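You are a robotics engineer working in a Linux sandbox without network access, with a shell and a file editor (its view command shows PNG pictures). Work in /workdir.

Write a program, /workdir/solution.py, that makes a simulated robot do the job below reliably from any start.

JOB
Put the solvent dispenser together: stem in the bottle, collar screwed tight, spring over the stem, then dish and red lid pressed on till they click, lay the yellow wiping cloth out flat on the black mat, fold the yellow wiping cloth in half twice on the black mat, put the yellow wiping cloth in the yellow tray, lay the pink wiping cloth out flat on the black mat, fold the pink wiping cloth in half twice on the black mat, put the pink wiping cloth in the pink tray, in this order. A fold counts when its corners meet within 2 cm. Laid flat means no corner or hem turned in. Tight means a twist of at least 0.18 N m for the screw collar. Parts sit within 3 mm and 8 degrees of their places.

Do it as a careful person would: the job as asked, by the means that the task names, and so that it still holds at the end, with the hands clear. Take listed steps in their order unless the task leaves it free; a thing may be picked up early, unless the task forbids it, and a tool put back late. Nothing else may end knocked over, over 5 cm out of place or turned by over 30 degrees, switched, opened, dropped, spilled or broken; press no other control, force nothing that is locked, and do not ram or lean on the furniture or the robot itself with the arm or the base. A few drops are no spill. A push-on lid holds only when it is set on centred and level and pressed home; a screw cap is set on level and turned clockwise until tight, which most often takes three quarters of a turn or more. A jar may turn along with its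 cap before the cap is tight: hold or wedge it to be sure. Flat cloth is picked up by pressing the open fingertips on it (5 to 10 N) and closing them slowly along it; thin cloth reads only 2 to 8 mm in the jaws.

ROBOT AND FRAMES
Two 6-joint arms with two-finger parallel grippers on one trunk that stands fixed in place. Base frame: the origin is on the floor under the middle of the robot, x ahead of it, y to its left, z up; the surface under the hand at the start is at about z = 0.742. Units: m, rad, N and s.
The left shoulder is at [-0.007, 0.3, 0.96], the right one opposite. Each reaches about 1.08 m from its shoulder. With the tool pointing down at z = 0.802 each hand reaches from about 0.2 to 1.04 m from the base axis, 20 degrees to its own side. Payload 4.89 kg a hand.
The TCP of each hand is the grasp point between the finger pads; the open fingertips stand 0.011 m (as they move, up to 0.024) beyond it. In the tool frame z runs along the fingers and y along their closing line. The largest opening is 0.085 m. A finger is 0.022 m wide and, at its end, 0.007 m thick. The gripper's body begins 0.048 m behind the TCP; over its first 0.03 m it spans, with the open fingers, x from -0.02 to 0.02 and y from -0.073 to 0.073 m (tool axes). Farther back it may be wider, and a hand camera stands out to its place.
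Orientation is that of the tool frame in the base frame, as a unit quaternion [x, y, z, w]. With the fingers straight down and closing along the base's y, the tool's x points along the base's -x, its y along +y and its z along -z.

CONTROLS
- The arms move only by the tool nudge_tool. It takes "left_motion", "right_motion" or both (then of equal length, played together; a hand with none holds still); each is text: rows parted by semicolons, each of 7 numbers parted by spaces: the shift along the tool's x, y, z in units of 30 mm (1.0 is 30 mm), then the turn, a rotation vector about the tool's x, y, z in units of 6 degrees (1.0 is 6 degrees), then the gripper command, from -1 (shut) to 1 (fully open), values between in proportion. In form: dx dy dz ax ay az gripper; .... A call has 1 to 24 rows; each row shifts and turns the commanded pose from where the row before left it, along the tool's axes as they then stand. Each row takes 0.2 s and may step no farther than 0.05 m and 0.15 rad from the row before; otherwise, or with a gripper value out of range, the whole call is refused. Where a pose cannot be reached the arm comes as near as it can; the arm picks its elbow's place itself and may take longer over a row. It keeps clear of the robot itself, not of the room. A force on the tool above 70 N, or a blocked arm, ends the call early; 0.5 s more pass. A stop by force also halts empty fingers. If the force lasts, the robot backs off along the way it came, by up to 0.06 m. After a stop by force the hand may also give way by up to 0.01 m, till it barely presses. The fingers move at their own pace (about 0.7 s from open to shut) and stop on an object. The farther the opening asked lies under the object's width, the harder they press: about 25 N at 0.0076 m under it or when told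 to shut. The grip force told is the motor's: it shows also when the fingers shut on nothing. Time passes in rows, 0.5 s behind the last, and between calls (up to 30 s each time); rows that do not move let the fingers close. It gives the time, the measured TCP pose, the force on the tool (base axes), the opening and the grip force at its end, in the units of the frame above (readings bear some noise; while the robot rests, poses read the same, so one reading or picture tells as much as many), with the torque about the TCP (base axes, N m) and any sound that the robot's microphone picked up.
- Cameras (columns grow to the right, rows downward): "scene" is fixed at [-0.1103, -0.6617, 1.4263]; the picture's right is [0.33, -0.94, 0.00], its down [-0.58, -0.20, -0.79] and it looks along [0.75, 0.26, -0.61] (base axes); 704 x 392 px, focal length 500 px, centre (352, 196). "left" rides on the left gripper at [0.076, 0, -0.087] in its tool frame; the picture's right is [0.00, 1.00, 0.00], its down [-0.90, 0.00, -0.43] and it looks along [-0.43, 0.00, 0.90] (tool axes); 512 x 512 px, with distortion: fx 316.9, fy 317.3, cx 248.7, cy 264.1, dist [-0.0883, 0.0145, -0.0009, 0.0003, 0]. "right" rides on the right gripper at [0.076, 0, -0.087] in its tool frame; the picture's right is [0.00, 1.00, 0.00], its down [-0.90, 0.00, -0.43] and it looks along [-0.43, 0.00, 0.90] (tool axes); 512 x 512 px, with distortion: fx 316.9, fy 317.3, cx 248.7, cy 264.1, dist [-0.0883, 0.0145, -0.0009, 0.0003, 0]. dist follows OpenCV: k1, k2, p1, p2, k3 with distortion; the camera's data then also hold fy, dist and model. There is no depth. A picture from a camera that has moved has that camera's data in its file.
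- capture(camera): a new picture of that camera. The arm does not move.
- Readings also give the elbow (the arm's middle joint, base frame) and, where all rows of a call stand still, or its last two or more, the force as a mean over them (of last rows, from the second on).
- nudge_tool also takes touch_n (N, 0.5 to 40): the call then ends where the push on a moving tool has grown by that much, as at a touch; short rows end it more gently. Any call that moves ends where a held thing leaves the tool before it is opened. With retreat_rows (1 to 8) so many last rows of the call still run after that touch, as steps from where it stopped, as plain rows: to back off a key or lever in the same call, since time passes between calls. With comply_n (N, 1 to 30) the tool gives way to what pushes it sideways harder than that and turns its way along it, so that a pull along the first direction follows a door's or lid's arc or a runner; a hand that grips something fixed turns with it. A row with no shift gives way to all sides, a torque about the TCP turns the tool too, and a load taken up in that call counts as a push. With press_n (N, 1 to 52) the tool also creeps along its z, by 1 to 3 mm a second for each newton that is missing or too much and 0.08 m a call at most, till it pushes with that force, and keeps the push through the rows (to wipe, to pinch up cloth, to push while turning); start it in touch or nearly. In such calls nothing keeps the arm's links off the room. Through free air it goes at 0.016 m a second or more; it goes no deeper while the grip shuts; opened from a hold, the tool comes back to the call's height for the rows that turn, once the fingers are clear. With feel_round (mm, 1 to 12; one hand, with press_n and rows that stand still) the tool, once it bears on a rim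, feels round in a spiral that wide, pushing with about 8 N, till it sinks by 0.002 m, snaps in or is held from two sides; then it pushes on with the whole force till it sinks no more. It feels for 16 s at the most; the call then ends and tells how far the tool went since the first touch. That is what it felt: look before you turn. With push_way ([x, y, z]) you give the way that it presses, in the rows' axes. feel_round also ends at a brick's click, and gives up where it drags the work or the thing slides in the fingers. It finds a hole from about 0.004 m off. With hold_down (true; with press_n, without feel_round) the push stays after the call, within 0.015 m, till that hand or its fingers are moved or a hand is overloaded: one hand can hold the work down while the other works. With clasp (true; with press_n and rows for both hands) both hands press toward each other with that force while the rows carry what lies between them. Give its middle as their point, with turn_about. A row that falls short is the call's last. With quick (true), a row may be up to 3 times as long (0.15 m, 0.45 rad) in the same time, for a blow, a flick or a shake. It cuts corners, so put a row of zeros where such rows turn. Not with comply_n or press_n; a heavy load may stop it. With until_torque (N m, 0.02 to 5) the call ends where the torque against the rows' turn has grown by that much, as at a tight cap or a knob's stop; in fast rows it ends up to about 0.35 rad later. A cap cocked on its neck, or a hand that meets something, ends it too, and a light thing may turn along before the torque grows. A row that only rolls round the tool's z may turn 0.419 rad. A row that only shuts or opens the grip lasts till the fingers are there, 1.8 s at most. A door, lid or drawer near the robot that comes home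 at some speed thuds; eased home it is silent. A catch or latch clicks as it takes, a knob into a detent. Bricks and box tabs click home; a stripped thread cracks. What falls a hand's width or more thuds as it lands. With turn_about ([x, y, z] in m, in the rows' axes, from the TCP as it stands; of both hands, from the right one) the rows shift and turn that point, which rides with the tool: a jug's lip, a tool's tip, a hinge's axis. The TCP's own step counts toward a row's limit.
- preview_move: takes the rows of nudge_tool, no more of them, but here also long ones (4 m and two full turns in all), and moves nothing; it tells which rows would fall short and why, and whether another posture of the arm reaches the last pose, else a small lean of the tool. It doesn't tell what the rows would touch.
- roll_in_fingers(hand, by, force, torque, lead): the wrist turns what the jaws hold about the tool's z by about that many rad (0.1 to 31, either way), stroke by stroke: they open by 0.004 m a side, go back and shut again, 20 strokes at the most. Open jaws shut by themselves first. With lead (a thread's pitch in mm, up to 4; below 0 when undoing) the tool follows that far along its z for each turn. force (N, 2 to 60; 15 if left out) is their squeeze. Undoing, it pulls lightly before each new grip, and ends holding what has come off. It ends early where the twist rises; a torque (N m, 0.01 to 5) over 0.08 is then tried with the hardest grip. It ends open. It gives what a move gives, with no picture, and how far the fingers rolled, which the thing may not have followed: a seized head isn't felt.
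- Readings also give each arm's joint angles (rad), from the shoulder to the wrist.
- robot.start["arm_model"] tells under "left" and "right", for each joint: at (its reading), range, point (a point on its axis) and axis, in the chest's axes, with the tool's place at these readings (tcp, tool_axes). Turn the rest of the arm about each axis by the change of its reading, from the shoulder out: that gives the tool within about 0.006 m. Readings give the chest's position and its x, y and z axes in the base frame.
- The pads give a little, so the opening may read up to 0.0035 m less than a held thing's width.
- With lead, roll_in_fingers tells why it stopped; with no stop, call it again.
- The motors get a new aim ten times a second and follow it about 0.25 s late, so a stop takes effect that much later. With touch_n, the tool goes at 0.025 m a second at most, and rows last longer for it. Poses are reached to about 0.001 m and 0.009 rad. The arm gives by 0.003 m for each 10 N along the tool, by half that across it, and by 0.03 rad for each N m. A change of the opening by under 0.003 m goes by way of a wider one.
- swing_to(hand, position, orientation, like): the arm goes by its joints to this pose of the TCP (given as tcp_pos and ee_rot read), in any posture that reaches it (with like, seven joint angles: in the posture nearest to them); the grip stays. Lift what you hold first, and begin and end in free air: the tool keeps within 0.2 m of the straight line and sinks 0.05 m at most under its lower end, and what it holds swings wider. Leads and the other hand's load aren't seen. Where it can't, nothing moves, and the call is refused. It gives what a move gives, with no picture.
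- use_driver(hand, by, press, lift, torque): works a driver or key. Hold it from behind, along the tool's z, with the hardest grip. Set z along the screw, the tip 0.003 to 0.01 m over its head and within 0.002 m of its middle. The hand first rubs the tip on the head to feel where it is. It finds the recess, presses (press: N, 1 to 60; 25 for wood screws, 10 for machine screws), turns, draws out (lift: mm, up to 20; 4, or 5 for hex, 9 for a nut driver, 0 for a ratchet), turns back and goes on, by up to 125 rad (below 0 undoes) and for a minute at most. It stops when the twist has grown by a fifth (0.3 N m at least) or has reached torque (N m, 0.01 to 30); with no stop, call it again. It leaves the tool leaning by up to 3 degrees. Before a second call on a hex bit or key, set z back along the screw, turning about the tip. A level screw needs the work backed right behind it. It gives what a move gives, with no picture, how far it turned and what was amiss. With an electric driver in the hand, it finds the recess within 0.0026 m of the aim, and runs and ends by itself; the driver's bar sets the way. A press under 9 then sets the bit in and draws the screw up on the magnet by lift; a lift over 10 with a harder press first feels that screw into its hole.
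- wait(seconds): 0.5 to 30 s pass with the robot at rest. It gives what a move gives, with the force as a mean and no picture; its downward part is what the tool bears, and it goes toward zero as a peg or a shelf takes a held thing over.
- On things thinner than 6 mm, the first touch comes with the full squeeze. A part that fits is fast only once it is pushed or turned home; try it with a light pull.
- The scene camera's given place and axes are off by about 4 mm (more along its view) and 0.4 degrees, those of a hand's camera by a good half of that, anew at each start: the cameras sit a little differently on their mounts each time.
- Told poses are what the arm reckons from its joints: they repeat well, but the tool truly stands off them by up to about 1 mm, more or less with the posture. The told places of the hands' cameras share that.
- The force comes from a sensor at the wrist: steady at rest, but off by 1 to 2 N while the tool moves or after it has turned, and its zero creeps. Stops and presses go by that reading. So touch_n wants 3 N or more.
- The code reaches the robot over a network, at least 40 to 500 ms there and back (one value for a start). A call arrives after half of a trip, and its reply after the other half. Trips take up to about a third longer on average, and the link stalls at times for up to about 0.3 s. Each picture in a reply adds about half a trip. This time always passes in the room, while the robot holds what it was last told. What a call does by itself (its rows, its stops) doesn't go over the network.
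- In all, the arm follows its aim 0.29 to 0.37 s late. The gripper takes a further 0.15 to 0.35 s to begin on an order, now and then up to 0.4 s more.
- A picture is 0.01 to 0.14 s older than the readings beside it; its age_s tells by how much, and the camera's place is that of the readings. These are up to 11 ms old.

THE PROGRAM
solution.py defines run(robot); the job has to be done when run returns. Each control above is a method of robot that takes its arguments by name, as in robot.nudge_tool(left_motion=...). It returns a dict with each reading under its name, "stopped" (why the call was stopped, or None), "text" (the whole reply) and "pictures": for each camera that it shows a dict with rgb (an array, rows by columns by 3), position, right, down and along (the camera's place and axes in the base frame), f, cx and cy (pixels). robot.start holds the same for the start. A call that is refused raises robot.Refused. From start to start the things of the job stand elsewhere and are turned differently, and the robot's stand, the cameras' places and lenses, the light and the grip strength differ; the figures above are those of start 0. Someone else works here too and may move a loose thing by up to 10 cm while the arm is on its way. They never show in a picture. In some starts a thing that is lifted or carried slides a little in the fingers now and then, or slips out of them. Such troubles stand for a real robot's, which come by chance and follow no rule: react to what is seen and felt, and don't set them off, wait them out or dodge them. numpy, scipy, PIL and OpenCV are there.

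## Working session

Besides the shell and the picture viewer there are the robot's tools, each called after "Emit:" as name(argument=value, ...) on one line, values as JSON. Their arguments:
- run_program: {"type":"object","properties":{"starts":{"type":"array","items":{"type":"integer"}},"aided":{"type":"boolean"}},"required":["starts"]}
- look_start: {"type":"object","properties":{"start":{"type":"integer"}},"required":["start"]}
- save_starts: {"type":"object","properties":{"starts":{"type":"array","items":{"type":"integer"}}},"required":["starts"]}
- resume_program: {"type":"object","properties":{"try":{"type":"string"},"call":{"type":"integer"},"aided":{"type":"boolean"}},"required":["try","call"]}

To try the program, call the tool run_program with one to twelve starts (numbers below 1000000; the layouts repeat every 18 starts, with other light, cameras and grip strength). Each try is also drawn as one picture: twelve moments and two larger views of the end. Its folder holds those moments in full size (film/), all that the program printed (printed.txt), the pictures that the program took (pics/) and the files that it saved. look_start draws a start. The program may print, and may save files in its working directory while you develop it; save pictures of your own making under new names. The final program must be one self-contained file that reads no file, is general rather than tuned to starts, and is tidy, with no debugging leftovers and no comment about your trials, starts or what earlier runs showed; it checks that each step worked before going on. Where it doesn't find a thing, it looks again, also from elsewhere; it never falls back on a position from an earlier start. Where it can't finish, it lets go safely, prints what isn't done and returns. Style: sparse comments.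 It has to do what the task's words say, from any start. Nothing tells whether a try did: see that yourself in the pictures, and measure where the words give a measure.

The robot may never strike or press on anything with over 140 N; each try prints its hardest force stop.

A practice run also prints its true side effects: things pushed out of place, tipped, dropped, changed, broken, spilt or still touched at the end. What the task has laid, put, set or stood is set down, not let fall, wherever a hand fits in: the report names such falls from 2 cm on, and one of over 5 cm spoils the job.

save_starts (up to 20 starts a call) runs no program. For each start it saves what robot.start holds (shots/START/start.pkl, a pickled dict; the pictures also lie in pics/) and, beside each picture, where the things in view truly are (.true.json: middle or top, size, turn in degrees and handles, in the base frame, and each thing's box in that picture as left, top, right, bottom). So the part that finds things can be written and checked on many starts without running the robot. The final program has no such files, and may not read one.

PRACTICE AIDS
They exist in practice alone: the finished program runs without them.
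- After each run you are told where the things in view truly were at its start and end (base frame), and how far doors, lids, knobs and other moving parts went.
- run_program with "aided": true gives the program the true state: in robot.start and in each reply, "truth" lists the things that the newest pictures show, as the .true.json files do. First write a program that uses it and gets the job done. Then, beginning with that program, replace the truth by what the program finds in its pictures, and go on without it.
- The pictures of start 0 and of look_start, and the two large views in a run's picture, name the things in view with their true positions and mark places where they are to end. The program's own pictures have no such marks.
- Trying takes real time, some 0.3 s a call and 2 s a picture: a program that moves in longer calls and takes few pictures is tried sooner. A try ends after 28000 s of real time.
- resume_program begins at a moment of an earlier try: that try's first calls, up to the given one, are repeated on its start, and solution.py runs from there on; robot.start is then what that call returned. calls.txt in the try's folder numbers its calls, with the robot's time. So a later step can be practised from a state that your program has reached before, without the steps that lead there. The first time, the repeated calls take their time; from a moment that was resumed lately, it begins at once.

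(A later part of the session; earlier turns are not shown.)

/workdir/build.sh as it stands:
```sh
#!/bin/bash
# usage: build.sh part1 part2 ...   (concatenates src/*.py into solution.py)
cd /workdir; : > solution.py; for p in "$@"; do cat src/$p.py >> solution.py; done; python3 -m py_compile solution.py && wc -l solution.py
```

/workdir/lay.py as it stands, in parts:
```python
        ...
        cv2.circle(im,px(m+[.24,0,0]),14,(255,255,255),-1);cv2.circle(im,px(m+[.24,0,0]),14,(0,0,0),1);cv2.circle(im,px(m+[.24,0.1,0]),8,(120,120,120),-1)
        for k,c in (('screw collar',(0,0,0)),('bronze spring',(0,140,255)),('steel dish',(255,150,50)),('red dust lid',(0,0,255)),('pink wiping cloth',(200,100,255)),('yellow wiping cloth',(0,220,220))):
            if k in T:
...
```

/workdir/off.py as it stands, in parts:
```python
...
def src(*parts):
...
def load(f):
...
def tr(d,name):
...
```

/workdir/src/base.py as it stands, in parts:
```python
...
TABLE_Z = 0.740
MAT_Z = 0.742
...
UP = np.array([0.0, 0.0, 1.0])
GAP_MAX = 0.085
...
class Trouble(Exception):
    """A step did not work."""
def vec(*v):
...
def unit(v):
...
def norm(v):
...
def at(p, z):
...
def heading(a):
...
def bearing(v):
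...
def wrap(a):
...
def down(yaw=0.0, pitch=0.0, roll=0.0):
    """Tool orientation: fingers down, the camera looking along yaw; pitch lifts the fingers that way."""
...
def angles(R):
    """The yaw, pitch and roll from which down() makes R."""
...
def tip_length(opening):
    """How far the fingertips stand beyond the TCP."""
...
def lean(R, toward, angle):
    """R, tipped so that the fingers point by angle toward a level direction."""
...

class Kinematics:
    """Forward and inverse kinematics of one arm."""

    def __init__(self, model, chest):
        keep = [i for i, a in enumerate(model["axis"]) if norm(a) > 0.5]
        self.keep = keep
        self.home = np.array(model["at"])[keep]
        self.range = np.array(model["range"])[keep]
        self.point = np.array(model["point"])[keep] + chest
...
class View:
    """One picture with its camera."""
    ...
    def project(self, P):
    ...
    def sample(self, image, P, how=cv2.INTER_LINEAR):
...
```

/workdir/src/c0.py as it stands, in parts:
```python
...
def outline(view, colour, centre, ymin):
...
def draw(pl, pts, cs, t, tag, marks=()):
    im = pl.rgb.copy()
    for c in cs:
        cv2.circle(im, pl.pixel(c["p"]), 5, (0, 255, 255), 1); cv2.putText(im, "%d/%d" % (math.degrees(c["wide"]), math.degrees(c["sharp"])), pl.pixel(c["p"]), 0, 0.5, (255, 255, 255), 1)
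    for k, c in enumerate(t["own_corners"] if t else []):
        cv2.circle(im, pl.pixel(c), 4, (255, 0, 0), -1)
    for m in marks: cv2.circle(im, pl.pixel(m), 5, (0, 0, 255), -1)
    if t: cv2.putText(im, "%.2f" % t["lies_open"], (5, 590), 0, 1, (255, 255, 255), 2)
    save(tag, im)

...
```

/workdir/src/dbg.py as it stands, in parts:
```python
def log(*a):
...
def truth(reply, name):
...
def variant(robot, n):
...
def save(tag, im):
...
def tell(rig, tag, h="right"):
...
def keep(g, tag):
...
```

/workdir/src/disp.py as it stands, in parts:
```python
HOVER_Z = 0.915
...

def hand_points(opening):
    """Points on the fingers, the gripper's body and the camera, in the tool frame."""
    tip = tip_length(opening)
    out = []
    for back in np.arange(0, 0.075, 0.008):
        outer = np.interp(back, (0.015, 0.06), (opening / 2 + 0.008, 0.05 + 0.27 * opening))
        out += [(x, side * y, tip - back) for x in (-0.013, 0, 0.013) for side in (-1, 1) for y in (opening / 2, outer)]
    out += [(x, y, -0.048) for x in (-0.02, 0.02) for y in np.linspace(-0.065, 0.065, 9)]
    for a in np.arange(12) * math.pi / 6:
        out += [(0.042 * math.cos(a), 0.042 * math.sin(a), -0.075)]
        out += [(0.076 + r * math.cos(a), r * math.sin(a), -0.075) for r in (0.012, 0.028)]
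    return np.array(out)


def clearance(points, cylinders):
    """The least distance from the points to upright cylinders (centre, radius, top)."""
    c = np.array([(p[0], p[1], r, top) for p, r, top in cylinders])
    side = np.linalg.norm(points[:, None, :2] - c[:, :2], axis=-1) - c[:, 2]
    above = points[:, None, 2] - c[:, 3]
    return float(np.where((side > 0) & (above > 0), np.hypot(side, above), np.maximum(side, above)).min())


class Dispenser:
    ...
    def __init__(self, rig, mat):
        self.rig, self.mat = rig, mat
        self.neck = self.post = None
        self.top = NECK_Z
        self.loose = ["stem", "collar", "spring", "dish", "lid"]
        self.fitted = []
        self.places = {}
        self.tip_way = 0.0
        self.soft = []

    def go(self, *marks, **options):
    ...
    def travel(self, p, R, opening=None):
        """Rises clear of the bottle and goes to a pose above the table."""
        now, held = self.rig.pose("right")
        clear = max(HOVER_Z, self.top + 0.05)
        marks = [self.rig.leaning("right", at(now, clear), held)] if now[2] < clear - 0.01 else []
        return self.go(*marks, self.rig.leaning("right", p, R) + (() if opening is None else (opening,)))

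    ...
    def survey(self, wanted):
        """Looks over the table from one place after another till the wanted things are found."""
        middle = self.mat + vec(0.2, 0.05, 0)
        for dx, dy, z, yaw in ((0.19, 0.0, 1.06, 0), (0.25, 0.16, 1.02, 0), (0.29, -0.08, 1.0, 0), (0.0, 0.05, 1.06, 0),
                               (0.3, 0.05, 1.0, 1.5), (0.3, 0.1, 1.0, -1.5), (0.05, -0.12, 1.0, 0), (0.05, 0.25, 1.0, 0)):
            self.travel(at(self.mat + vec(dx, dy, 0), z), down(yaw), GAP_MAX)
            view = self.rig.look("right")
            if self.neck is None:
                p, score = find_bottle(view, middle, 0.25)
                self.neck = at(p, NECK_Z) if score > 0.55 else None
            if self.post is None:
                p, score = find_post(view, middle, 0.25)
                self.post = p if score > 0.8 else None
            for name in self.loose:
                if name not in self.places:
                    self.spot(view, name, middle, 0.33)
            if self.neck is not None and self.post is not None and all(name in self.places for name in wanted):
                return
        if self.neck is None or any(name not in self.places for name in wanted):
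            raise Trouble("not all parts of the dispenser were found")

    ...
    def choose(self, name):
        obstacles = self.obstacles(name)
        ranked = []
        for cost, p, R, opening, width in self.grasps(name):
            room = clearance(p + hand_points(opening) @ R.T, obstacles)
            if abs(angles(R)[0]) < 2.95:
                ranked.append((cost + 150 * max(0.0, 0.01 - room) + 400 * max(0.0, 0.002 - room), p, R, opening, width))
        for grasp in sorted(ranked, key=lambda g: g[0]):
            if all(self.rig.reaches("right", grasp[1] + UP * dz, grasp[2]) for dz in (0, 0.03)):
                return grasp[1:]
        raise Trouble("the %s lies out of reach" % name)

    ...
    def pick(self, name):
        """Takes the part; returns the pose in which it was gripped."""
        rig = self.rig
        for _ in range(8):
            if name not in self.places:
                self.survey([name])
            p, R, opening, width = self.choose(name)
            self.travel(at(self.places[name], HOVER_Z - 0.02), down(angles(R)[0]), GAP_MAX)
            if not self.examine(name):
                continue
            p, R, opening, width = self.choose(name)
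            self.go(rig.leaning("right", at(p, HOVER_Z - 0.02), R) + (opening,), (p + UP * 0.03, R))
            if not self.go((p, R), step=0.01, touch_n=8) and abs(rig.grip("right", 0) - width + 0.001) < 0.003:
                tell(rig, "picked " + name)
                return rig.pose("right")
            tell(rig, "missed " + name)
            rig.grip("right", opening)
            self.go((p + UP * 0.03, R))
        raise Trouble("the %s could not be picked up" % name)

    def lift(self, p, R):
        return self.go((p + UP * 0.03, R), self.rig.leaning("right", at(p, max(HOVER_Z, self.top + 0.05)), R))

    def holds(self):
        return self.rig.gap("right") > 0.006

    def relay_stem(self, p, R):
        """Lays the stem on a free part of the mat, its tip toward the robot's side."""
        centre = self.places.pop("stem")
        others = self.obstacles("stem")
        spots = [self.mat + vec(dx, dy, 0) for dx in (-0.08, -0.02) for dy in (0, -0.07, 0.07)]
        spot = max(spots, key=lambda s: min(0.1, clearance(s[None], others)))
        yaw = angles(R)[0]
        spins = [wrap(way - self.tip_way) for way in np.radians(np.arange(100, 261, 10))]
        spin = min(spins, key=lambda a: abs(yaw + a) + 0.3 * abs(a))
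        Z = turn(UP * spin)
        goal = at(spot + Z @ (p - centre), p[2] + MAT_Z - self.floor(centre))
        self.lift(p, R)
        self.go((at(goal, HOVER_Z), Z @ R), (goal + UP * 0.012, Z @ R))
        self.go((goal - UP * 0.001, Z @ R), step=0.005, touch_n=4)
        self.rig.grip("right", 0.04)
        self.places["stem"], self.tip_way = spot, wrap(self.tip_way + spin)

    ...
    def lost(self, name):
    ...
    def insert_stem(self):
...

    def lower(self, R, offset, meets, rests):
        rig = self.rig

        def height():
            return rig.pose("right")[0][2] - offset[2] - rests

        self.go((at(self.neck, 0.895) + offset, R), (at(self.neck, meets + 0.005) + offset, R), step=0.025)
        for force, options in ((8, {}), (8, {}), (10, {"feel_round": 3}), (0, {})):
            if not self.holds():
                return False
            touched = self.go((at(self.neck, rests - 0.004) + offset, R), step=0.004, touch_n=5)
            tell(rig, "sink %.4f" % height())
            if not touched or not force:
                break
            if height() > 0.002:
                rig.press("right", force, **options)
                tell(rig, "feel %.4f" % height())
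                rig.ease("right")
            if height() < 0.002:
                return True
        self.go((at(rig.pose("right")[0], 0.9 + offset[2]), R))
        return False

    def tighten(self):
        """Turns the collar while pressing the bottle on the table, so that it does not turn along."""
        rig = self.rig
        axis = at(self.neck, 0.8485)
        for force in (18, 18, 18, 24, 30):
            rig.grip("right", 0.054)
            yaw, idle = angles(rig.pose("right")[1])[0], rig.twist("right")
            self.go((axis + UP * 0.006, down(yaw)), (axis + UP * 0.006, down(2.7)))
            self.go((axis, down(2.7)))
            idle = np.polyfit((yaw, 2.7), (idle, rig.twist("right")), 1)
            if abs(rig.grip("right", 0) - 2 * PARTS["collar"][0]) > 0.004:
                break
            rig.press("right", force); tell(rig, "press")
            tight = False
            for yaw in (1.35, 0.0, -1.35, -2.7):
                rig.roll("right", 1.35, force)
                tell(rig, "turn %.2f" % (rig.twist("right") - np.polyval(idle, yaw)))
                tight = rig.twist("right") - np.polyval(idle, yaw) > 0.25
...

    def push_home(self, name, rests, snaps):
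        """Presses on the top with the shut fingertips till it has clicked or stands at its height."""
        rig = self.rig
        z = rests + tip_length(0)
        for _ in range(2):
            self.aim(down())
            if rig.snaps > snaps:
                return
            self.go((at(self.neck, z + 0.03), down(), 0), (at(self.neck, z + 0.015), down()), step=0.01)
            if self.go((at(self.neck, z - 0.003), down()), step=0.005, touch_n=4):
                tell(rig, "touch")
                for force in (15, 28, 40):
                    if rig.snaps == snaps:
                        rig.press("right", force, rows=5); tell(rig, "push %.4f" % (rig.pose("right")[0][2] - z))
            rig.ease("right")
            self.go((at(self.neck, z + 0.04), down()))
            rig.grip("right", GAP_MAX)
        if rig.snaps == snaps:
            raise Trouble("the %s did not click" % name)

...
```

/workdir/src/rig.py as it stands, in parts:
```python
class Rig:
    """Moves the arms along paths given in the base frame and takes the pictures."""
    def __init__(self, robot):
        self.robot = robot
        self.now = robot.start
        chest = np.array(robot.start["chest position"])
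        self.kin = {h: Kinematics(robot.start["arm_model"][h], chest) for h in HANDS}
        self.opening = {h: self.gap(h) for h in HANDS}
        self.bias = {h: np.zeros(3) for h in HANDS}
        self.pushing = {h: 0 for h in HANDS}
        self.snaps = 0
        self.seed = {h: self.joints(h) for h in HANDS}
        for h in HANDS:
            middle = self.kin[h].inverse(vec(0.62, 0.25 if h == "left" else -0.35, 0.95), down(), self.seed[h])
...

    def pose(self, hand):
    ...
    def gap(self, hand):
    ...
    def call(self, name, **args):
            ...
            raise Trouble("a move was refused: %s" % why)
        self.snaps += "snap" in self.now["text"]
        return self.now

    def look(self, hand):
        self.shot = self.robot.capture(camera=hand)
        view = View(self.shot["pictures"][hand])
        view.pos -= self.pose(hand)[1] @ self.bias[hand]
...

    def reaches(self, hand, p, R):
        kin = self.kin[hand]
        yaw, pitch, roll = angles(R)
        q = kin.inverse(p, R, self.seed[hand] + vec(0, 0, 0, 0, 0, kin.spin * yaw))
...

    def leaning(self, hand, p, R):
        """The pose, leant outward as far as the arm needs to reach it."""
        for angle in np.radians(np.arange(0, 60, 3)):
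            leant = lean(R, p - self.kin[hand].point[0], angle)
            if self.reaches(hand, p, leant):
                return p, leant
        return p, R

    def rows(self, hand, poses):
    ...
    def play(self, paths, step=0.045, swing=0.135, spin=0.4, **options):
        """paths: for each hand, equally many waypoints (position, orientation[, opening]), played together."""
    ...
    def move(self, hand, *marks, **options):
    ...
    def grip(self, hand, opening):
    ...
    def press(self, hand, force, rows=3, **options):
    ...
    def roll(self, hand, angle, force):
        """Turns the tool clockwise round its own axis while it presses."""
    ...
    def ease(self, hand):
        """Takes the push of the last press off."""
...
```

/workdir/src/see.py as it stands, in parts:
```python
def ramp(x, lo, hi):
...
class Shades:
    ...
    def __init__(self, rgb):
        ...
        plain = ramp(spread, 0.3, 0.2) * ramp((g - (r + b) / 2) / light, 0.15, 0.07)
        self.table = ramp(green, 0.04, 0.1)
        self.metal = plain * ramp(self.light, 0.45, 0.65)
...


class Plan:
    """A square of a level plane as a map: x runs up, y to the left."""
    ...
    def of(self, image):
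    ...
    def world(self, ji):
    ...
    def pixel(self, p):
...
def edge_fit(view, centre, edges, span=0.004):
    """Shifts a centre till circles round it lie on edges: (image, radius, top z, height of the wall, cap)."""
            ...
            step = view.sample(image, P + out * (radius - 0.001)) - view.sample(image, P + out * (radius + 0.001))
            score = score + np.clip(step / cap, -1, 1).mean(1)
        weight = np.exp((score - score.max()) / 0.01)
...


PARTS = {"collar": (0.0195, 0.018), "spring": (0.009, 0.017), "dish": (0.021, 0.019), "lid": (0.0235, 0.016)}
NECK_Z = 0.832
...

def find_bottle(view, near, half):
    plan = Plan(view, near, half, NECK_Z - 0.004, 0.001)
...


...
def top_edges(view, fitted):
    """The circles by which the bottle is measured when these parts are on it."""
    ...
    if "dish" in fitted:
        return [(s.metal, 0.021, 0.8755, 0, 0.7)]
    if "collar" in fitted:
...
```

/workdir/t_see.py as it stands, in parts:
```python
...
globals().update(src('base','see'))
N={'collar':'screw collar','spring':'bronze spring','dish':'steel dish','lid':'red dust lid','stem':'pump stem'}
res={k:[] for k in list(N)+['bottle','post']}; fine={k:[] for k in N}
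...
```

View /workdir/tmp/a.png

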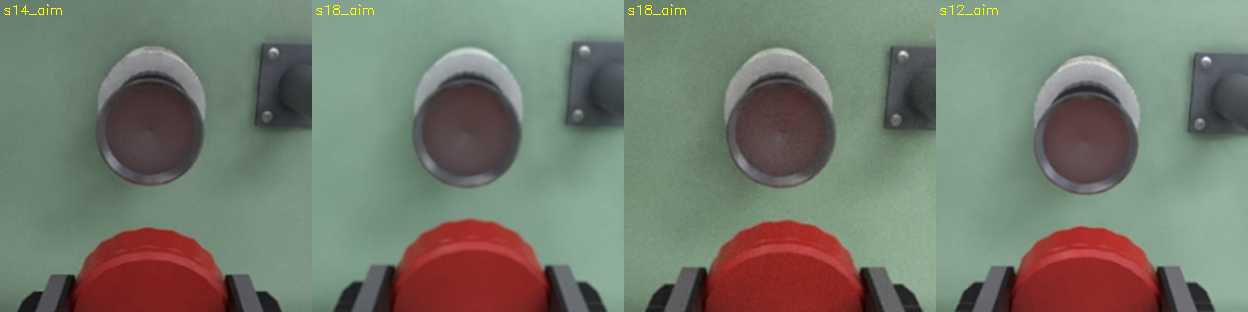

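```bash
cd /workdir/runs; for s in 38 53; do echo == $s; grep -B4 -A7 LOST 014_start$s/log.txt | cut -c1-150; done; grep -h -B1 -A2 "held\|left the" 014_start38/trace.txt 014_start53/trace.txt | cut -c1-170; cd ..; cat > t3.py <<'E'
from off import *
ns=src('base','see'); globals().update(ns)
for r in sorted(glob.glob('runs/008_*')):
    fs=sorted(glob.glob(r+'/s*.png'))
    out=[]
    for f in fs[:4]:
        d=load(f); 
        if 'tcp' not in d: continue
        v=View(d); m=None
        for g in fs:
            m=m or tr(load(g),'black mat')
        m=np.array(m['top'])
        xs=np.arange(0.3,0.6,0.002); P=np.stack([m[0]+xs[:,None]+0*np.zeros(21),m[1]+np.linspace(-.2,.25,21)+0*xs[:,None],np.full((len(xs),21),.74)],-1)
        t=v.sample(v.shades.table,P); s=v.sample(v.free,P)>.99
        prof=(t*s).sum(1)/np.maximum(s.sum(1),1); ok=s.sum(1)>4
        k=np.flatnonzero(ok&(prof>.4))
        out.append((round(xs[k[-1]],3) if len(k) else None, round(xs[np.flatnonzero(ok)[-1]],2) if ok.any() else None))
    print(r,m,out)
E
python3 t3.py
```

```text
== 38
picked lid 239.7 [0.8903, -0.4269, 0.7636] yaw 0.26 F [-0.4, 0.0, 0.0] Tz 0.01 gap 0.0468  
inhand lid [0.0004, -0.0, 0.0156] 1
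aim ['dish'] [0.7965, -0.3871, 0.832] 0.5567
inhand lid [-0.0574, -0.04, 0.1981] 0
LOST lid
picked lid 261.8 [0.8898, -0.4285, 0.7634] yaw 0.26 F [-0.2, -0.1, 0.0] Tz 0.02 gap 0.0461  
inhand lid [0.0007, 0.0007, 0.0154] 1
aim ['dish'] [0.7968, -0.3868, 0.832] 0.3571
aim ['dish'] [0.7969, -0.3873, 0.832] 0.481
inhand lid [-0.0002, 0.0007, 0.0146] 0
sink -0.0020 273.4 [0.7978, -0.387, 0.8874] yaw 0.00 F [-0.3, 0.3, 0.9] Tz 0.02 gap 0.0461 STOP the force on the tool chang 
aim ['lid'] [0.7966, -0.3873, 0.832] 0.9644
== 53
calib [0.7897, -0.4856, 0.0023, 0.0012, -0.0001] [0.0001, -0.0001, -0.0002, 0.0, -0.0, 0.0001, 0.0002, 0.0]
picked stem 27.4 [0.7754, -0.5709, 0.7737] yaw 0.05 F [0.2, 0.1, 0.0] Tz 0.01 gap 0.0115  
picked stem 49.3 [0.4647, -0.544, 0.7749] yaw -1.46 F [0.4, -0.4, -0.2] Tz 0.01 gap 0.012  
inhand stem [0.0422, 0.0003, 0.0406] 82
LOST stem
picked stem 79.1 [0.4711, -0.6273, 0.7745] yaw -1.45 F [0.1, 0.2, 0.0] Tz 0.01 gap 0.0115  
inhand stem [0.042, 0.0003, 0.0397] 82
aim [] [0.7887, -0.485, 0.832] 0.6635
inhand stem [0.0415, 0.0, 0.04] 0
stem in 92.4 [0.7749, -0.4851, 0.8628] yaw -0.00 F [1.2, -0.3, 0.9] Tz 0.06 gap 0.0115 STOP the force on the tool chang 
seat [0.7743, -0.485, 0.8604]
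picked collar 103.5 [0.8899, -0.3977, 0.7659] yaw -0.00 F [-0.1, 0.3, 0.2] Tz 0.0 gap 0.0381  
239.7 r n1 [0.8903, -0.4269, 0.7636] [0.26, 0.0, 0.0] F [-0.4, 0.0, 0.0] Tz 0.01 gap 0.0468 39.4   
242.8 r n4 [0.8905, -0.4271, 0.9264] [0.26, -0.0, 0.0] F [0.0, -0.3, -0.3] Tz -0.02 gap 0.0084 1.8   the held thing left the tool; the commanded  
244.5 r n2 [0.8313, -0.3869, 0.946] [-0.0, 0.0, 0.0] F [-0.5, -0.3, -0.1] Tz -0.05 gap 0.0 30.5   
247.4 r n1 [0.8314, -0.3871, 0.946] [-0.0, 0.0, 0.0] F [-0.1, -0.3, 0.4] Tz -0.02 gap 0.0853 0.1   
runs/008_start1 [ 0.55  -0.335  0.742] [(np.float64(0.406), np.float64(0.41)), (np.float64(0.446), np.float64(0.52)), (np.float64(0.446), np.float64(0.53)), (np.float64(0.446), np.float64(0.5))]
runs/008_start10 [ 0.6   -0.335  0.742] [(np.float64(0.358), np.float64(0.36)), (np.float64(0.446), np.float64(0.52)), (np.float64(0.444), np.float64(0.52)), (np.float64(0.444), np.float64(0.6))]
runs/008_start11 [ 0.65  -0.435  0.742] [(np.float64(0.308), np.float64(0.31)), (np.float64(0.442), np.float64(0.51)), (np.float64(0.442), np.float64(0.53)), (np.float64(0.388), np.float64(0.39))]
runs/008_start13 [ 0.55  -0.485  0.742] [(np.float64(0.408), np.float64(0.41)), (np.float64(0.444), np.float64(0.52)), (np.float64(0.444), np.float64(0.52)), (np.float64(0.444), np.float64(0.6))]
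runs/008_start15 [ 0.65  -0.385  0.742] [(np.float64(0.308), np.float64(0.31)), (np.float64(0.442), np.float64(0.51)), (np.float64(0.442), np.float64(0.52)), (np.float64(0.444), np.float64(0.58))]
runs/008_start2 [ 0.55  -0.385  0.742] [(np.float64(0.402), np.float64(0.4)), (np.float64(0.442), np.float64(0.52)), (np.float64(0.442), np.float64(0.52)), (np.float64(0.442), np.float64(0.55))]
runs/008_start3 [ 0.55  -0.435  0.742] [(np.float64(0.408), np.float64(0.41)), (np.float64(0.442), np.float64(0.52)), (np.float64(0.442), np.float64(0.53)), (np.float64(0.442), np.float64(0.5))]
runs/008_start4 [ 0.55  -0.485  0.742] [(np.float64(0.41), np.float64(0.41)), (np.float64(0.446), np.float64(0.52)), (np.float64(0.448), np.float64(0.53)), (np.float64(0.446), np.float64(0.5))]
runs/008_start5 [ 0.6   -0.335  0.742] [(np.float64(0.358), np.float64(0.36)), (np.float64(0.438), np.float64(0.52)), (np.float64(0.44), np.float64(0.53)), (np.float64(0.44), np.float64(0.59))]
runs/008_start7 [ 0.55  -0.385  0.742] [(np.float64(0.408), np.float64(0.41)), (np.float64(0.444), np.float64(0.52)), (np.float64(0.444), np.float64(0.53)), (np.float64(0.444), np.float64(0.54))]
runs/008_start8 [ 0.6   -0.335  0.742] [(np.float64(0.356), np.float64(0.36)), (np.float64(0.452), np.float64(0.52)), (np.float64(0.452), np.float64(0.52)), (np.float64(0.45), np.float64(0.58))]
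runs/008_start9 [ 0.6   -0.385  0.742] [(np.float64(0.356), np.float64(0.36)), (np.float64(0.448), np.float64(0.52)), (np.float64(0.448), np.float64(0.52)), (np.float64(0.44), np.float64(0.44))]
```

```bash
cd /workdir; python3 - <<'E'
s=open('src/disp.py').read()
i=s.index("def hand_points"); j=s.index("def clearance")
hp=s[i:j]; s=s[:i]+s[j:]
b=open('src/base.py').read()
b=b.replace("class Kinematics:",hp+"class Kinematics:")
open('src/base.py','w').write(b)

r=open('src/rig.py').read()
r=r.replace('''        self.snaps = 0
''','''        self.snaps = self.bumps = 0
        self.wall = math.inf
''')
r=r.replace('''        self.snaps += "snap" in self.now["text"]
''','''        self.snaps += "snap" in self.now["text"]
        self.bumps += "passed its limit" in (self.now["stopped"] or "")
        if self.bumps > 2:
            self.bumps = 0
            raise Trouble("the arm keeps running into something")
''')
r=r.replace('''    def reaches(self, hand, p, R):
        kin = self.kin[hand]
''','''    def reaches(self, hand, p, R, opening=GAP_MAX):
        foremost = max((hand_points(opening) @ R[0]).max(), 0.058 - 0.12 * R[0, 2], 0.058 - 0.36 * R[0, 2])
        if p[0] + foremost > self.wall - 0.004:
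            return False
        kin = self.kin[hand]
''')
r=r.replace('''    def leaning(self, hand, p, R):
        """The pose, leant outward as far as the arm needs to reach it."""
        for angle in np.radians(np.arange(0, 60, 3)):
            leant = lean(R, p - self.kin[hand].point[0], angle)
            if self.reaches(hand, p, leant):
                return p, leant
        return p, R
''','''    def leaning(self, hand, p, R, opening=GAP_MAX):
        """The pose, leant outward as far as the arm needs to reach it and to stay off the wall."""
        for angle in np.radians(np.arange(0, 60, 3)):
            leant = lean(R, p - self.kin[hand].point[0], angle)
            if self.reaches(hand, p, leant, opening):
                return p, leant
        raise Trouble("a place is out of reach")
''')
open('src/rig.py','w').write(r)

e=open('src/see.py').read()
e=e.replace('''            score = score + np.clip(step / cap, -1, 1).mean(1)''','''            if step.ndim == 3:
                step = np.linalg.norm(step, axis=-1)
            score = score + np.clip(step / cap, -1, 1).mean(1)''')
e=e.replace('''        self.table = ramp(green''','''        self.colour = f / level
        self.table = ramp(green''')
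e=e.replace("(s.metal, 0.021, 0.8755, 0, 0.7)","(s.colour, 0.021, 0.8755, 0, 0.7)")
e=e.replace('''def find_bottle(''','''def find_wall(view, mat):
    """Where the table ends behind the mat, if the picture shows it."""
    plan = Plan(view, mat + vec(0.4, 0, 0), 0.2, TABLE_Z, 0.002)
    seen = plan.seen.sum(1)
    table = (plan.of(view.shades.table) * plan.seen).sum(1) > 0.4 * np.maximum(seen, 40)
    last = np.argmax(table)
    return plan.P[last, 0, 0] if last > 5 and seen[last - 5] > 40 else None


def find_bottle(''')
open('src/see.py','w').write(e)

s=s.replace('''            view = self.rig.look("right")
            if self.neck is None:''','''            view = self.rig.look("right")
            if self.rig.wall == math.inf:
                self.rig.wall = find_wall(view, self.mat) or math.inf; log("wall", self.rig.wall - self.mat[0])
            if self.neck is None:''')
s=s.replace('''            if self.neck is not None and self.post is not None and all''','''            if self.neck is not None and self.post is not None and self.rig.wall < math.inf and all''')
s=s.replace('''            if all(self.rig.reaches("right", grasp[1] + UP * dz, grasp[2]) for dz in (0, 0.03)):''','''            if all(self.rig.reaches("right", grasp[1] + UP * dz, grasp[2], grasp[3]) for dz in (0, 0.03)):''')
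s=s.replace('''rig.leaning("right", at(p, HOVER_Z - 0.02), R) + (opening,)''','''rig.leaning("right", at(p, HOVER_Z - 0.02), R, opening) + (opening,)''')
s=s.replace('''self.rig.leaning("right", at(p, max(HOVER_Z, self.top + 0.05)), R))''','''self.rig.leaning("right", at(p, max(HOVER_Z, self.top + 0.05)), R, 0.05))''')
s=s.replace('''self.rig.leaning("right", at(now, clear), held)]''','''self.rig.leaning("right", at(now, clear), held, self.rig.gap("right"))]''')
s=s.replace('''        return self.rig.gap("right") > 0.006
''','''        return abs(self.rig.gap("right") - self.width) < 0.003
''')
s=s.replace('''        self.tip_way = 0.0
''','''        self.tip_way = self.width = 0.0
''')
s=s.replace('''                tell(rig, "picked " + name)
''','''                tell(rig, "picked " + name)
                self.width = rig.gap("right")
''')
s=s.replace('''        self.lift(p, R)
        self.go((at(goal, HOVER_Z), Z @ R), (goal + UP * 0.012, Z @ R))
        self.go((goal - UP * 0.001, Z @ R), step=0.005, touch_n=4)
        self.rig.grip("right", 0.04)
''','''        if self.lift(p, R) or self.go((at(goal, HOVER_Z), Z @ R), (goal + UP * 0.012, Z @ R)):
            return self.lost("stem")
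        self.go((goal - UP * 0.001, Z @ R), step=0.005, touch_n=4)
        self.rig.grip("right", 0.04)
''')
s=s.replace('''            self.lift(p, R)
            if self.holds() and self.insert_stem():''','''            if not self.lift(p, R) and self.insert_stem():''')
s=s.replace('''            self.lift(p, R)
            R = down(0.0, angles(R)[1])
''','''            if self.lift(p, R):
                self.lost(name)
                continue
            R = down(0.0, angles(R)[1])
''')
i=s.index("    def lower(self"); j=s.index("    def push_home")
s=s[:i]+'''    def lower(self, R, offset, meets, rests):
        rig = self.rig
        snaps = rig.snaps

        def height():
            return rig.pose("right")[0][2] - offset[2] - rests

        self.go((at(self.neck, 0.895) + offset, R), (at(self.neck, meets + 0.005) + offset, R), step=0.025)
        for force, options in ((8, {}), (8, {}), (10, {"feel_round": 3})):
            if not self.holds():
                return False
            touched = self.go((at(self.neck, rests - 0.011) + offset, R), step=0.004, touch_n=5)
            tell(rig, "sink %.4f" % height())
            if not touched and rig.snaps == snaps:
                break
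            if height() > 0.002:
                rig.press("right", force, **options)
                tell(rig, "feel %.4f" % height())
                rig.ease("right")
            if height() < 0.002 or rig.snaps > snaps:
                return self.holds()
        self.go((at(rig.pose("right")[0], 0.9 + offset[2]), R))
        return False

    def tighten(self):
        """Turns the collar while pressing the bottle on the table, so that it does not turn along."""
        rig = self.rig
        force, stroke = 8, 1.35
        for _ in range(7):
            rig.grip("right", 0.054)
            axis = at(self.neck, 0.85)
            yaw, idle = angles(rig.pose("right")[1])[0], rig.twist("right")
            start = 2.7 if yaw < 1 else -1.0
            self.go((axis + UP * 0.006, down(yaw)), (axis + UP * 0.006, down(start)))
            self.go((axis, down(start)))
            idle = np.polyfit((yaw, start), (idle, rig.twist("right")), 1)
            if abs(rig.grip("right", 0) - 2 * PARTS["collar"][0]) > 0.004:
                break
            rig.press("right", force); tell(rig, "press")
            yaw, twist = start, 0.0
            while yaw - stroke > -2.75 and twist < 0.24:
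                rig.roll("right", stroke, force)
                p, R = rig.pose("right")
                yaw = angles(R)[0]
                tell(rig, "turn %.2f" % (rig.twist("right") - np.polyval(idle, yaw)))
                # Lower than this, the fingertips would rub on the bottle's shoulder.
                if p[2] < 0.841:
                    break
                twist = rig.twist("right") - np.polyval(idle, yaw)
                if twist > 0.1:
                    force, stroke = min(max(force + 4, 16), 28), 0.6
            self.neck = at(rig.pose("right")[0], NECK_Z)
            rig.ease("right")
            if twist >= 0.24:
                return
        raise Trouble("the collar could not be screwed tight")

'''+s[j:]
open('src/disp.py','w').write(s)
E
cat > t3.py <<'E'
from off import *
ns=src('base','see'); globals().update(ns)
for s in (39,42,53,43,38,46):
    f=sorted(glob.glob(f'runs/014_start{s}/s*_aim.png'))
    for g in f[-4:]:
        d=load(g); v=View(d); b=tr(d,'dispenser bottle'); l=tr(d,'red dust lid'); 
        if not b or (l and abs(l['centre'][2]-.871)<.01): continue
        c=at(b['centre'],.832)
        p,fit=edge_fit(v,c+vec(.003,-.003,0),top_edges(v,['dish']),.008); print(s,np.round((p-c)[:2]*1000,1),round(fit,2),round(edge_fit(v,c+vec(.03,-.03,0),top_edges(v,['dish']),.008)[1],2),round(edge_fit(v,c+vec(.0,.018,0),top_edges(v,['dish']),.008)[1],2))
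for r in sorted(glob.glob('runs/008_*'))[:6]:
    fs=sorted(glob.glob(r+'/s*.png')); m=np.array(tr(load(fs[0]),'black mat')['top'])
    print([ (lambda w: w and round(w-m[0],3))(find_wall(View(load(f)),m)) for f in fs[:4]])
E
python3 t3.py
```

```text
39 [-0.8 -1.3] 0.56 0.12 0.15
39 [ 0.9 -1.5] 0.61 0.2 0.14
39 [-0.8 -1.2] 0.62 0.09 0.12
39 [ 1.5 -1.7] 0.65 0.21 0.15
42 [-1.7 -0.5] 0.5 0.11 0.12
42 [ 0.  -0.8] 0.56 0.16 0.14
42 [-1.4 -0.5] 0.51 0.11 0.13
42 [ 0.2 -0.7] 0.54 0.15 0.14
53 [-1.9 -0.9] 0.58 0.14 0.1
53 [-0.4 -0.8] 0.59 0.18 0.13
53 [-1.4 -0.8] 0.59 0.07 0.09
53 [-0.6 -0.7] 0.58 0.19 0.14
43 [-0.6 -0.1] 0.56 0.11 0.19
43 [ 0.  -0.1] 0.59 0.19 0.18
38 [ 0.8 -0.5] 0.63 0.2 0.18
38 [-0.4 -0.6] 0.57 0.13 0.15
46 [-0.8  0.1] 0.64 0.19 0.17
46 [-1.   0.5] 0.54 0.14 0.18
[None, np.float64(0.446), np.float64(0.446), np.float64(0.446)]
[None, np.float64(0.446), np.float64(0.444), np.float64(0.444)]
[None, np.float64(0.442), np.float64(0.442), None]
[None, np.float64(0.444), np.float64(0.444), np.float64(0.444)]
[None, np.float64(0.442), np.float64(0.442), np.float64(0.444)]
[None, np.float64(0.442), np.float64(0.442), np.float64(0.442)]
```

```bash
cd /workdir; sed -i 's/return \[(s.colour, 0.021, 0.8755, 0, 0.7)\]/return [(1 - s.table, 0.021, 0.8755, 0, 0.8), (s.metal, 0.021, 0.8755, 0, 1.4)]/' src/see.py; python3 t3.py | head -18
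```

```text
39 [ 1.2 -1.2] 0.84 -0.01 0.09
39 [ 1.  -0.9] 0.82 -0.08 0.08
39 [ 0.8 -1. ] 0.8 0.0 0.09
39 [ 1.3 -0.9] 0.81 -0.06 0.08
42 [ 0.1 -0.2] 0.86 0.0 0.09
42 [-0.2 -0.2] 0.83 0.01 0.08
42 [ 0.3 -0.1] 0.87 0.0 0.09
42 [ 0.1 -0.1] 0.85 0.01 0.08
53 [-0.4 -0.8] 0.83 0.0 0.1
53 [-0.4 -0.2] 0.86 0.01 0.08
53 [-0.1 -0.7] 0.78 0.0 0.09
53 [-0.7 -0.1] 0.86 0.01 0.08
43 [0.1 0.5] 1.02 -0.0 0.09
43 [0.4 0.4] 0.91 0.01 0.08
38 [ 0.7 -0. ] 0.8 -0.0 0.09
38 [ 1.2 -0.4] 0.87 -0.01 0.11
46 [-0.   0.6] 0.8 -0.06 0.08
46 [-0.2  0.8] 0.86 -0.0 0.11
```

```bash
cd /workdir; python3 - <<'E'
e=open('src/see.py').read()
e=e.replace('''            if step.ndim == 3:
                step = np.linalg.norm(step, axis=-1)
''','').replace('''        self.colour = f / level
''','')
open('src/see.py','w').write(e)
E
cat > src/csee.py <<'E'


CLOTH_SIDE = 0.26


class Outline:
    """The outline of a cloth that lies on the table, counter-clockwise in steps of a millimetre."""

    def __init__(self, plan, contour):
        self.plan = plan
        self.mask = cv2.drawContours(np.zeros(plan.seen.shape, np.uint8), [contour], 0, 1, -1)
        self.area = cv2.contourArea(contour) * plan.cell ** 2
        self.whole = not (cv2.dilate(self.mask, np.ones((5, 5))) & ~plan.seen).any()
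        pts = plan.world(ndimage.gaussian_filter1d(contour[:, 0].astype(float), 1.5, axis=0, mode="wrap"))
        s = np.r_[0, np.cumsum(np.linalg.norm(np.diff(pts, axis=0), axis=1))]
        pts = np.stack([np.interp(np.arange(0, s[-1], 0.001), s, pts[:, k]) for k in range(3)], -1)
        self.points = pts if np.cross(pts, np.roll(pts, -1, 0))[:, 2].sum() > 0 else pts[::-1]
        self.middle = plan.P[self.mask > 0].mean(0)
        self.depth = cv2.distanceTransform(self.mask, cv2.DIST_L2, 5) * plan.cell

    def bend(self, arm):
        a, b = self.points - np.roll(self.points, arm, 0), np.roll(self.points, -arm, 0) - self.points
        return np.arctan2(np.cross(a, b)[:, 2], (a * b).sum(1))

    def inset(self, p):
        """How far inside the outline a point lies."""
        j, i = np.clip(np.round(self.plan.pixel(p)).astype(int), 0, len(self.depth) - 1)
        return float(self.depth[i, j])

    def corners(self):
        """(index, point, way into the cloth, angle) for each corner of the outline."""
        wide = self.bend(35)
        both = wide + self.bend(10)
        out = []
        for i in np.flatnonzero((both == ndimage.maximum_filter1d(both, 31, mode="wrap")) & (wide > 0.7)):
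            p = self.points[i]
            a, b = (unit(self.points[(i + k) % len(self.points)] - p) for k in (-45, 45))
            out.append((i, p, unit(a + b), math.acos(np.clip(a @ b, -1, 1))))
        return out


def find_cloth(view, colour, near, half, least_y):
    plan = Plan(view, near, half, MAT_Z + 0.003, 0.001)
    mask = ((plan.of(getattr(view.shades, colour)) > 0.5) & plan.seen & (plan.P[..., 1] > least_y)).astype(np.uint8)
    mask = cv2.morphologyEx(mask, cv2.MORPH_OPEN, np.ones((3, 3)))
    contours = cv2.findContours(mask, cv2.RETR_EXTERNAL, cv2.CHAIN_APPROX_NONE)[0]
    contour = max(contours, key=cv2.contourArea, default=None)
    return Outline(plan, contour) if contour is not None and cv2.contourArea(contour) > 4000 else None


def find_lowest(view, colour, anchor):
    """The pixel and the rough place of the lowest point of a cloth that hangs at anchor."""
    pixels = np.stack(np.meshgrid(np.arange(512), np.arange(512)), -1)
    rays = view.rays(pixels)
    facing = unit(at(anchor - view.pos, 0))
    P = view.pos + rays * (((anchor - view.pos) @ facing) / np.maximum(rays @ facing, 1e-3))[..., None]
    mask = (getattr(view.shades, colour) > 0.35) & (np.linalg.norm((P - anchor)[..., :2], axis=-1) < 0.16)
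    mask &= rays[..., 2] > -0.12 * np.linalg.norm(rays[..., :2], axis=-1)
    count, labels, stats, _ = cv2.connectedComponentsWithStats(cv2.morphologyEx(mask.astype(np.uint8), cv2.MORPH_OPEN, np.ones((2, 2))))
    if count < 2 or stats[1:, 4].max() < 400:
        return None
    z = np.where(labels == 1 + np.argmax(stats[1:, 4]), P[..., 2], 9)
    lowest = z < z.min() + 0.0015
    return pixels[lowest].mean(0), P[lowest].mean(0)


def crossing(sights):
    """The point nearest to the rays (view, pixel), and how far it is from them."""
    across = [np.eye(3) - np.outer(d, d) for d in (unit(view.rays(uv)) for view, uv in sights)]
    p = np.linalg.solve(sum(across), sum(M @ view.pos for M, (view, _) in zip(across, sights)))
    return p, max(norm(M @ (p - view.pos)) for M, (view, _) in zip(across, sights))
E
cat > src/cdbg.py <<'E'


def ctruth(rig, colour):
    return truth(rig.shot, colour + " wiping cloth")


def draw(rig, colour, o, tag, marks=()):
    t = ctruth(rig, colour)
    keep(rig, tag)
    if t: log("  T", tag, t["own_corners"], t["lies_open"], t["top_z"], {k: v for k, v in t.items() if k not in ("name", "centre", "corners", "top_z", "own_corners", "lies_open", "box")} or "")
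    if o is None: return
    pl = o.plan
    im = pl.of(pl.view.rgb).copy()
    px = lambda p: tuple(int(round(x)) for x in pl.pixel(p))
    for i, p, into, ang in o.corners():
        cv2.circle(im, px(p), 5, (0, 255, 255), 1); cv2.putText(im, "%d" % math.degrees(ang), px(p), 0, 0.5, (255, 255, 255), 1)
    for k, c in enumerate(t["own_corners"] if t else []):
        cv2.circle(im, px(c), 4, ((255, 0, 0), (0, 0, 255))[k % 2], -1)
    for m in marks: cv2.circle(im, px(m), 6, (0, 255, 0), 2)
    cv2.putText(im, "%.2f a%.2f" % (t["lies_open"] if t else -1, o.area / CLOTH_SIDE ** 2), (5, len(im) - 10), 0, 1, (255, 255, 255), 2)
    save(tag, im)


def scene(rig, colour, tag):
    r = rig.robot.capture(camera="scene")
    t = truth(r, colour + " wiping cloth")
    if t: log("  S", tag, t["own_corners"], t["lies_open"], t["top_z"])
    save(tag, r["pictures"]["scene"]["rgb"])


def flip(rig, colour, v, tag, uv=None):
    t = ctruth(rig, colour)
    im = v.rgb.copy()
    for k, c in enumerate(t["own_corners"] if t else []):
        q = tuple(int(x) for x in v.project(c)); cv2.circle(im, q, 4, ((255, 0, 0), (0, 0, 255))[k % 2], -1)
    if uv is not None: cv2.circle(im, (int(uv[0]), int(uv[1])), 7, (0, 255, 255), 1)
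    if t: log("  H", tag, t["own_corners"])
    save(tag, im[::-1, ::-1])
E
cat > src/cloth.py <<'E'


TIP = tip_length(0)
SIDE_PITCH = math.radians(68)
SIDE_YAW = {"left": -0.95, "right": 1.0}


class Cloth:
    """Lays one cloth out, folds it and puts it in its tray."""

    def __init__(self, rig, mat, colour):
        self.rig, self.mat, self.colour = rig, mat, colour
        self.hook = vec(0.56, mat[1] + 0.22, 0)

    def tip(self, hand):
        p, R = self.rig.pose(hand)
        return p + R[:, 2] * TIP

    def reach(self, hand, tip, R):
        """The pose that puts the shut fingertips at tip, leant outward as far as needed."""
        for angle in np.radians(np.arange(0, 60, 3)):
            leant = lean(R, tip - self.rig.kin[hand].point[0], angle)
            if self.rig.reaches(hand, tip - leant[:, 2] * TIP, leant):
                return tip - leant[:, 2] * TIP, leant
        raise Trouble("a place is out of reach")

    def look_down(self, centre, z=1.06):
        rig = self.rig
        rig.move("right", rig.leaning("right", at(centre + vec(-0.02, 0, 0), z), down(0, -0.15)) + (GAP_MAX,))
        return find_cloth(rig.look("right"), self.colour, centre, 0.3, self.mat[1] - 0.19)

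    def pinch(self, hand, spot, yaw, opening=0.055, force=7):
        rig = self.rig
        p, R = self.reach(hand, at(spot, MAT_Z), down(yaw))
        p = p + UP * (0.003 + 0.011 * abs(R[2, 0])) + R[:, 2] * (TIP - tip_length(opening))
        rig.move(hand, (p + UP * 0.08, R, opening), (p + UP * 0.03, R))
        rig.move(hand, (p, R), step=0.015, touch_n=8)
        p, R = rig.pose(hand)
        rig.move(hand, (p, R), (p, R), (p, R), (p, R, opening * 2 / 3), (p, R, opening / 3), (p, R, 0), (p, R),
                 press_n=force, push_way=[float(v) for v in R.T @ -UP])
        tell(rig, "pinch", hand)
        return rig.gap(hand) > 0.001

    def take_lowest(self):
        """The left hand takes the lowest corner of the cloth that hangs from the right."""
        rig = self.rig
        yaw = SIDE_YAW["left"]

        def sight(a):
            rig.move("left", (at(self.hook - heading(a) * 0.17, 0.95), down(a, SIDE_PITCH), GAP_MAX))
            view = rig.look("left")
            found = find_lowest(view, self.colour, self.hook)
            flip(rig, self.colour, view, "h", found and found[0])
            if found is None:
                raise Trouble("the hanging cloth is not seen")
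            return (view, found[0]), found[1]

        low = sight(yaw - 0.3)[1]
        p, R = rig.pose("right")
        rig.move("right", (p + UP * (0.935 - low[2]), R))
        corner, miss = crossing([sight(yaw - 0.3)[0], sight(yaw + 0.3)[0]])
        log("corner", corner, miss)
        R = down(yaw, SIDE_PITCH)
        goal = corner + UP * 0.022 - R[:, 2] * 0.008
        rig.move("left", (goal - heading(yaw) * 0.1, R), (goal, R), step=0.03)
        gap = rig.grip("left", 0); tell(rig, "took", "left")
        return gap > 0.0008

    def both(self, *marks, **options):
        """marks: (left tip, left orientation, right tip, right orientation)."""
        return self.rig.play({"left": [self.reach("left", m[0], m[1]) for m in marks],
                              "right": [self.reach("right", m[2], m[3]) for m in marks]}, **options)

    def stretch(self, most):
        """Draws the hands apart till the cloth is taut; returns their distance."""
        rig = self.rig
        way = self.tip("left") - self.tip("right")
        shift = unit(way) * max(most - norm(way), 0.002) / 2
        (pl, Rl), (pr, Rr) = rig.pose("left"), rig.pose("right")
        rig.play({"left": [(pl + shift, Rl)], "right": [(pr - shift, Rr)]}, step=0.003, touch_n=3)
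        tell(rig, "stretch", "left"); tell(rig, "stretch", "right")
        return norm(self.tip("left") - self.tip("right"))

    def spread(self, end, span, Rl, Rr, drop=0.26, run=0.28):
        """Lays the cloth down from both hands, drawing them toward the robot till their middle is at end."""
        side = vec(0, span / 2, 0)
        path = [at(end + vec(run * k, 0, 0), MAT_Z + h) for k, h in ((1, drop + 0.03), (0.95, drop * 0.8), (0.55, drop * 0.4), (0.15, 0.035), (0, 0.012))]
        self.both(*[(c + side, Rl, c - side, Rr) for c in path], step=0.035)
        tell(self.rig, "laid", "left"); tell(self.rig, "laid", "right")
E
cat > src/x6.py <<'E'


def run(robot):
    rig = Rig(robot)
    var = variant(robot, 4)
    colour = ("yellow", "pink")[var % 2]
    log("var", var, colour)
    mat = np.array(truth(robot.start, "black mat")["top"])
    rig.wall = mat[0] + 0.445
    c = Cloth(rig, mat, colour)
    rig.move("left", (vec(0.36, 0.25, 1.05), down(-0.8, 0.5)))
    o = c.look_down(mat + (vec(-0.05, 0.3, 0) if colour == "yellow" else vec(0.19, 0.3, 0)), 1.02)
    straight = ndimage.uniform_filter1d(np.abs(o.bend(20)), 60, mode="wrap")
    best = None
    for i in range(0, len(o.points), 5):
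        along = unit(o.points[(i + 25) % len(o.points)] - o.points[i - 25])
        spot = o.points[i] + np.cross(UP, along) * 0.028
        yaw = (bearing(along) + math.pi) % math.pi - math.pi / 2
        if min(o.inset(spot + along * s) for s in (-0.03, 0.03)) > 0.012 and rig.reaches("right", at(spot, 0.77), down(yaw)):
            if best is None or straight[i] < best[0]:
                best = straight[i], spot, yaw
    _, spot, yaw = best
    draw(rig, colour, o, "heap", [spot])
    c.pinch("right", spot, yaw)
    R = down(1.0, 0.6)
    rig.move("right", (at(spot, 0.85), down(yaw)), c.reach("right", at((spot + c.hook) / 2, 1.15), down(yaw / 2, 0.3)), c.reach("right", at(c.hook, 1.27), R))
    c.take_lowest()
    L = norm(c.tip("left") - c.tip("right"))
    mid = vec(mat[0] + 0.02, mat[1] + 0.14, 1.08)
    Rl, Rr = down(-1.1, 0.55), down(1.1, 0.55)
    marks = []
    for a, pitch in ((-0.9, 1.0), (-0.4, 0.75), (0, 0.55)):
        d = (vec(0, 1, 0) * math.cos(a) + UP * math.sin(a)) * (L - 0.015) / 2
        marks.append((mid + d, down(-1.1, pitch), mid - d, Rr))
    c.both(*marks)
    span = c.stretch(L + 0.07)
    log("span", L, span)
    scene(rig, colour, "hang")
    c.spread(mat + vec(-0.15, 0.08, 0), span - 0.004, Rl, Rr, 0.22, 0.27)
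    rig.grip("right", 0.06)
    p, R = rig.pose("right")
    rig.move("right", (p + UP * 0.08, R))
    o = c.look_down(mat + vec(0, -0.02, 0), 1.03)
    A = c.tip("left")
    cands = [(abs(norm((p - A)[:2]) - 0.245) / 0.02 + abs(ang - 1.57) / 0.3 - 2 * unit(at(p - A, 0))[0], p, into) for i, p, into, ang in o.corners()]
    score, D, into = min(cands, key=lambda k: k[0])
    spot = D + into * 0.038
    draw(rig, colour, o, "lay1", [spot, A])
    yaw = (bearing(into) + math.pi / 2) % math.pi - math.pi / 2
    if not c.pinch("right", spot, yaw):
        return
    b = bearing(A - spot)
    L = norm((A - spot)[:2])
    yaw2 = yaw + wrap(math.pi / 2 - b)
    if var >= 2:
        yaw2 += math.pi / 2 if yaw2 < 0 else 0
    log("yaws", yaw, yaw2, b, L)
    Rl, Rr = down(-0.9, 0.3), down(yaw2)
    mid = vec(mat[0] + 0.03, mat[1] + 0.04, 1.05)
    side = vec(0, L / 2 - 0.005, 0)
    c.both((at(A, 0.85), rig.pose("left")[1], at(spot, 0.85), down(yaw)), (mid + side, Rl, mid - side, Rr))
    span = c.stretch(0.27)
    log("span", L, span)
    scene(rig, colour, "hang2")
    c.spread(mat + vec(-0.125, 0.03, 0), span - 0.004, Rl, Rr, 0.25, 0.27)
    (pl, Rl), (pr, Rr) = rig.pose("left"), rig.pose("right")
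    rig.play({"left": [(pl, Rl, 0.05)] * 4 + [(pl + UP * 0.1, Rl), (vec(0.4, 0.05, 1.0), Rl)], "right": [(pr, Rr, 0.05)] * 4 + [(pr + UP * 0.1, Rr), (pr + UP * 0.2, Rr)]})
    o = c.look_down(mat, 1.06)
    draw(rig, colour, o, "lay2")
E
./build.sh base see csee rig dbg cdbg cloth x6
```

```text
896 solution.py
```

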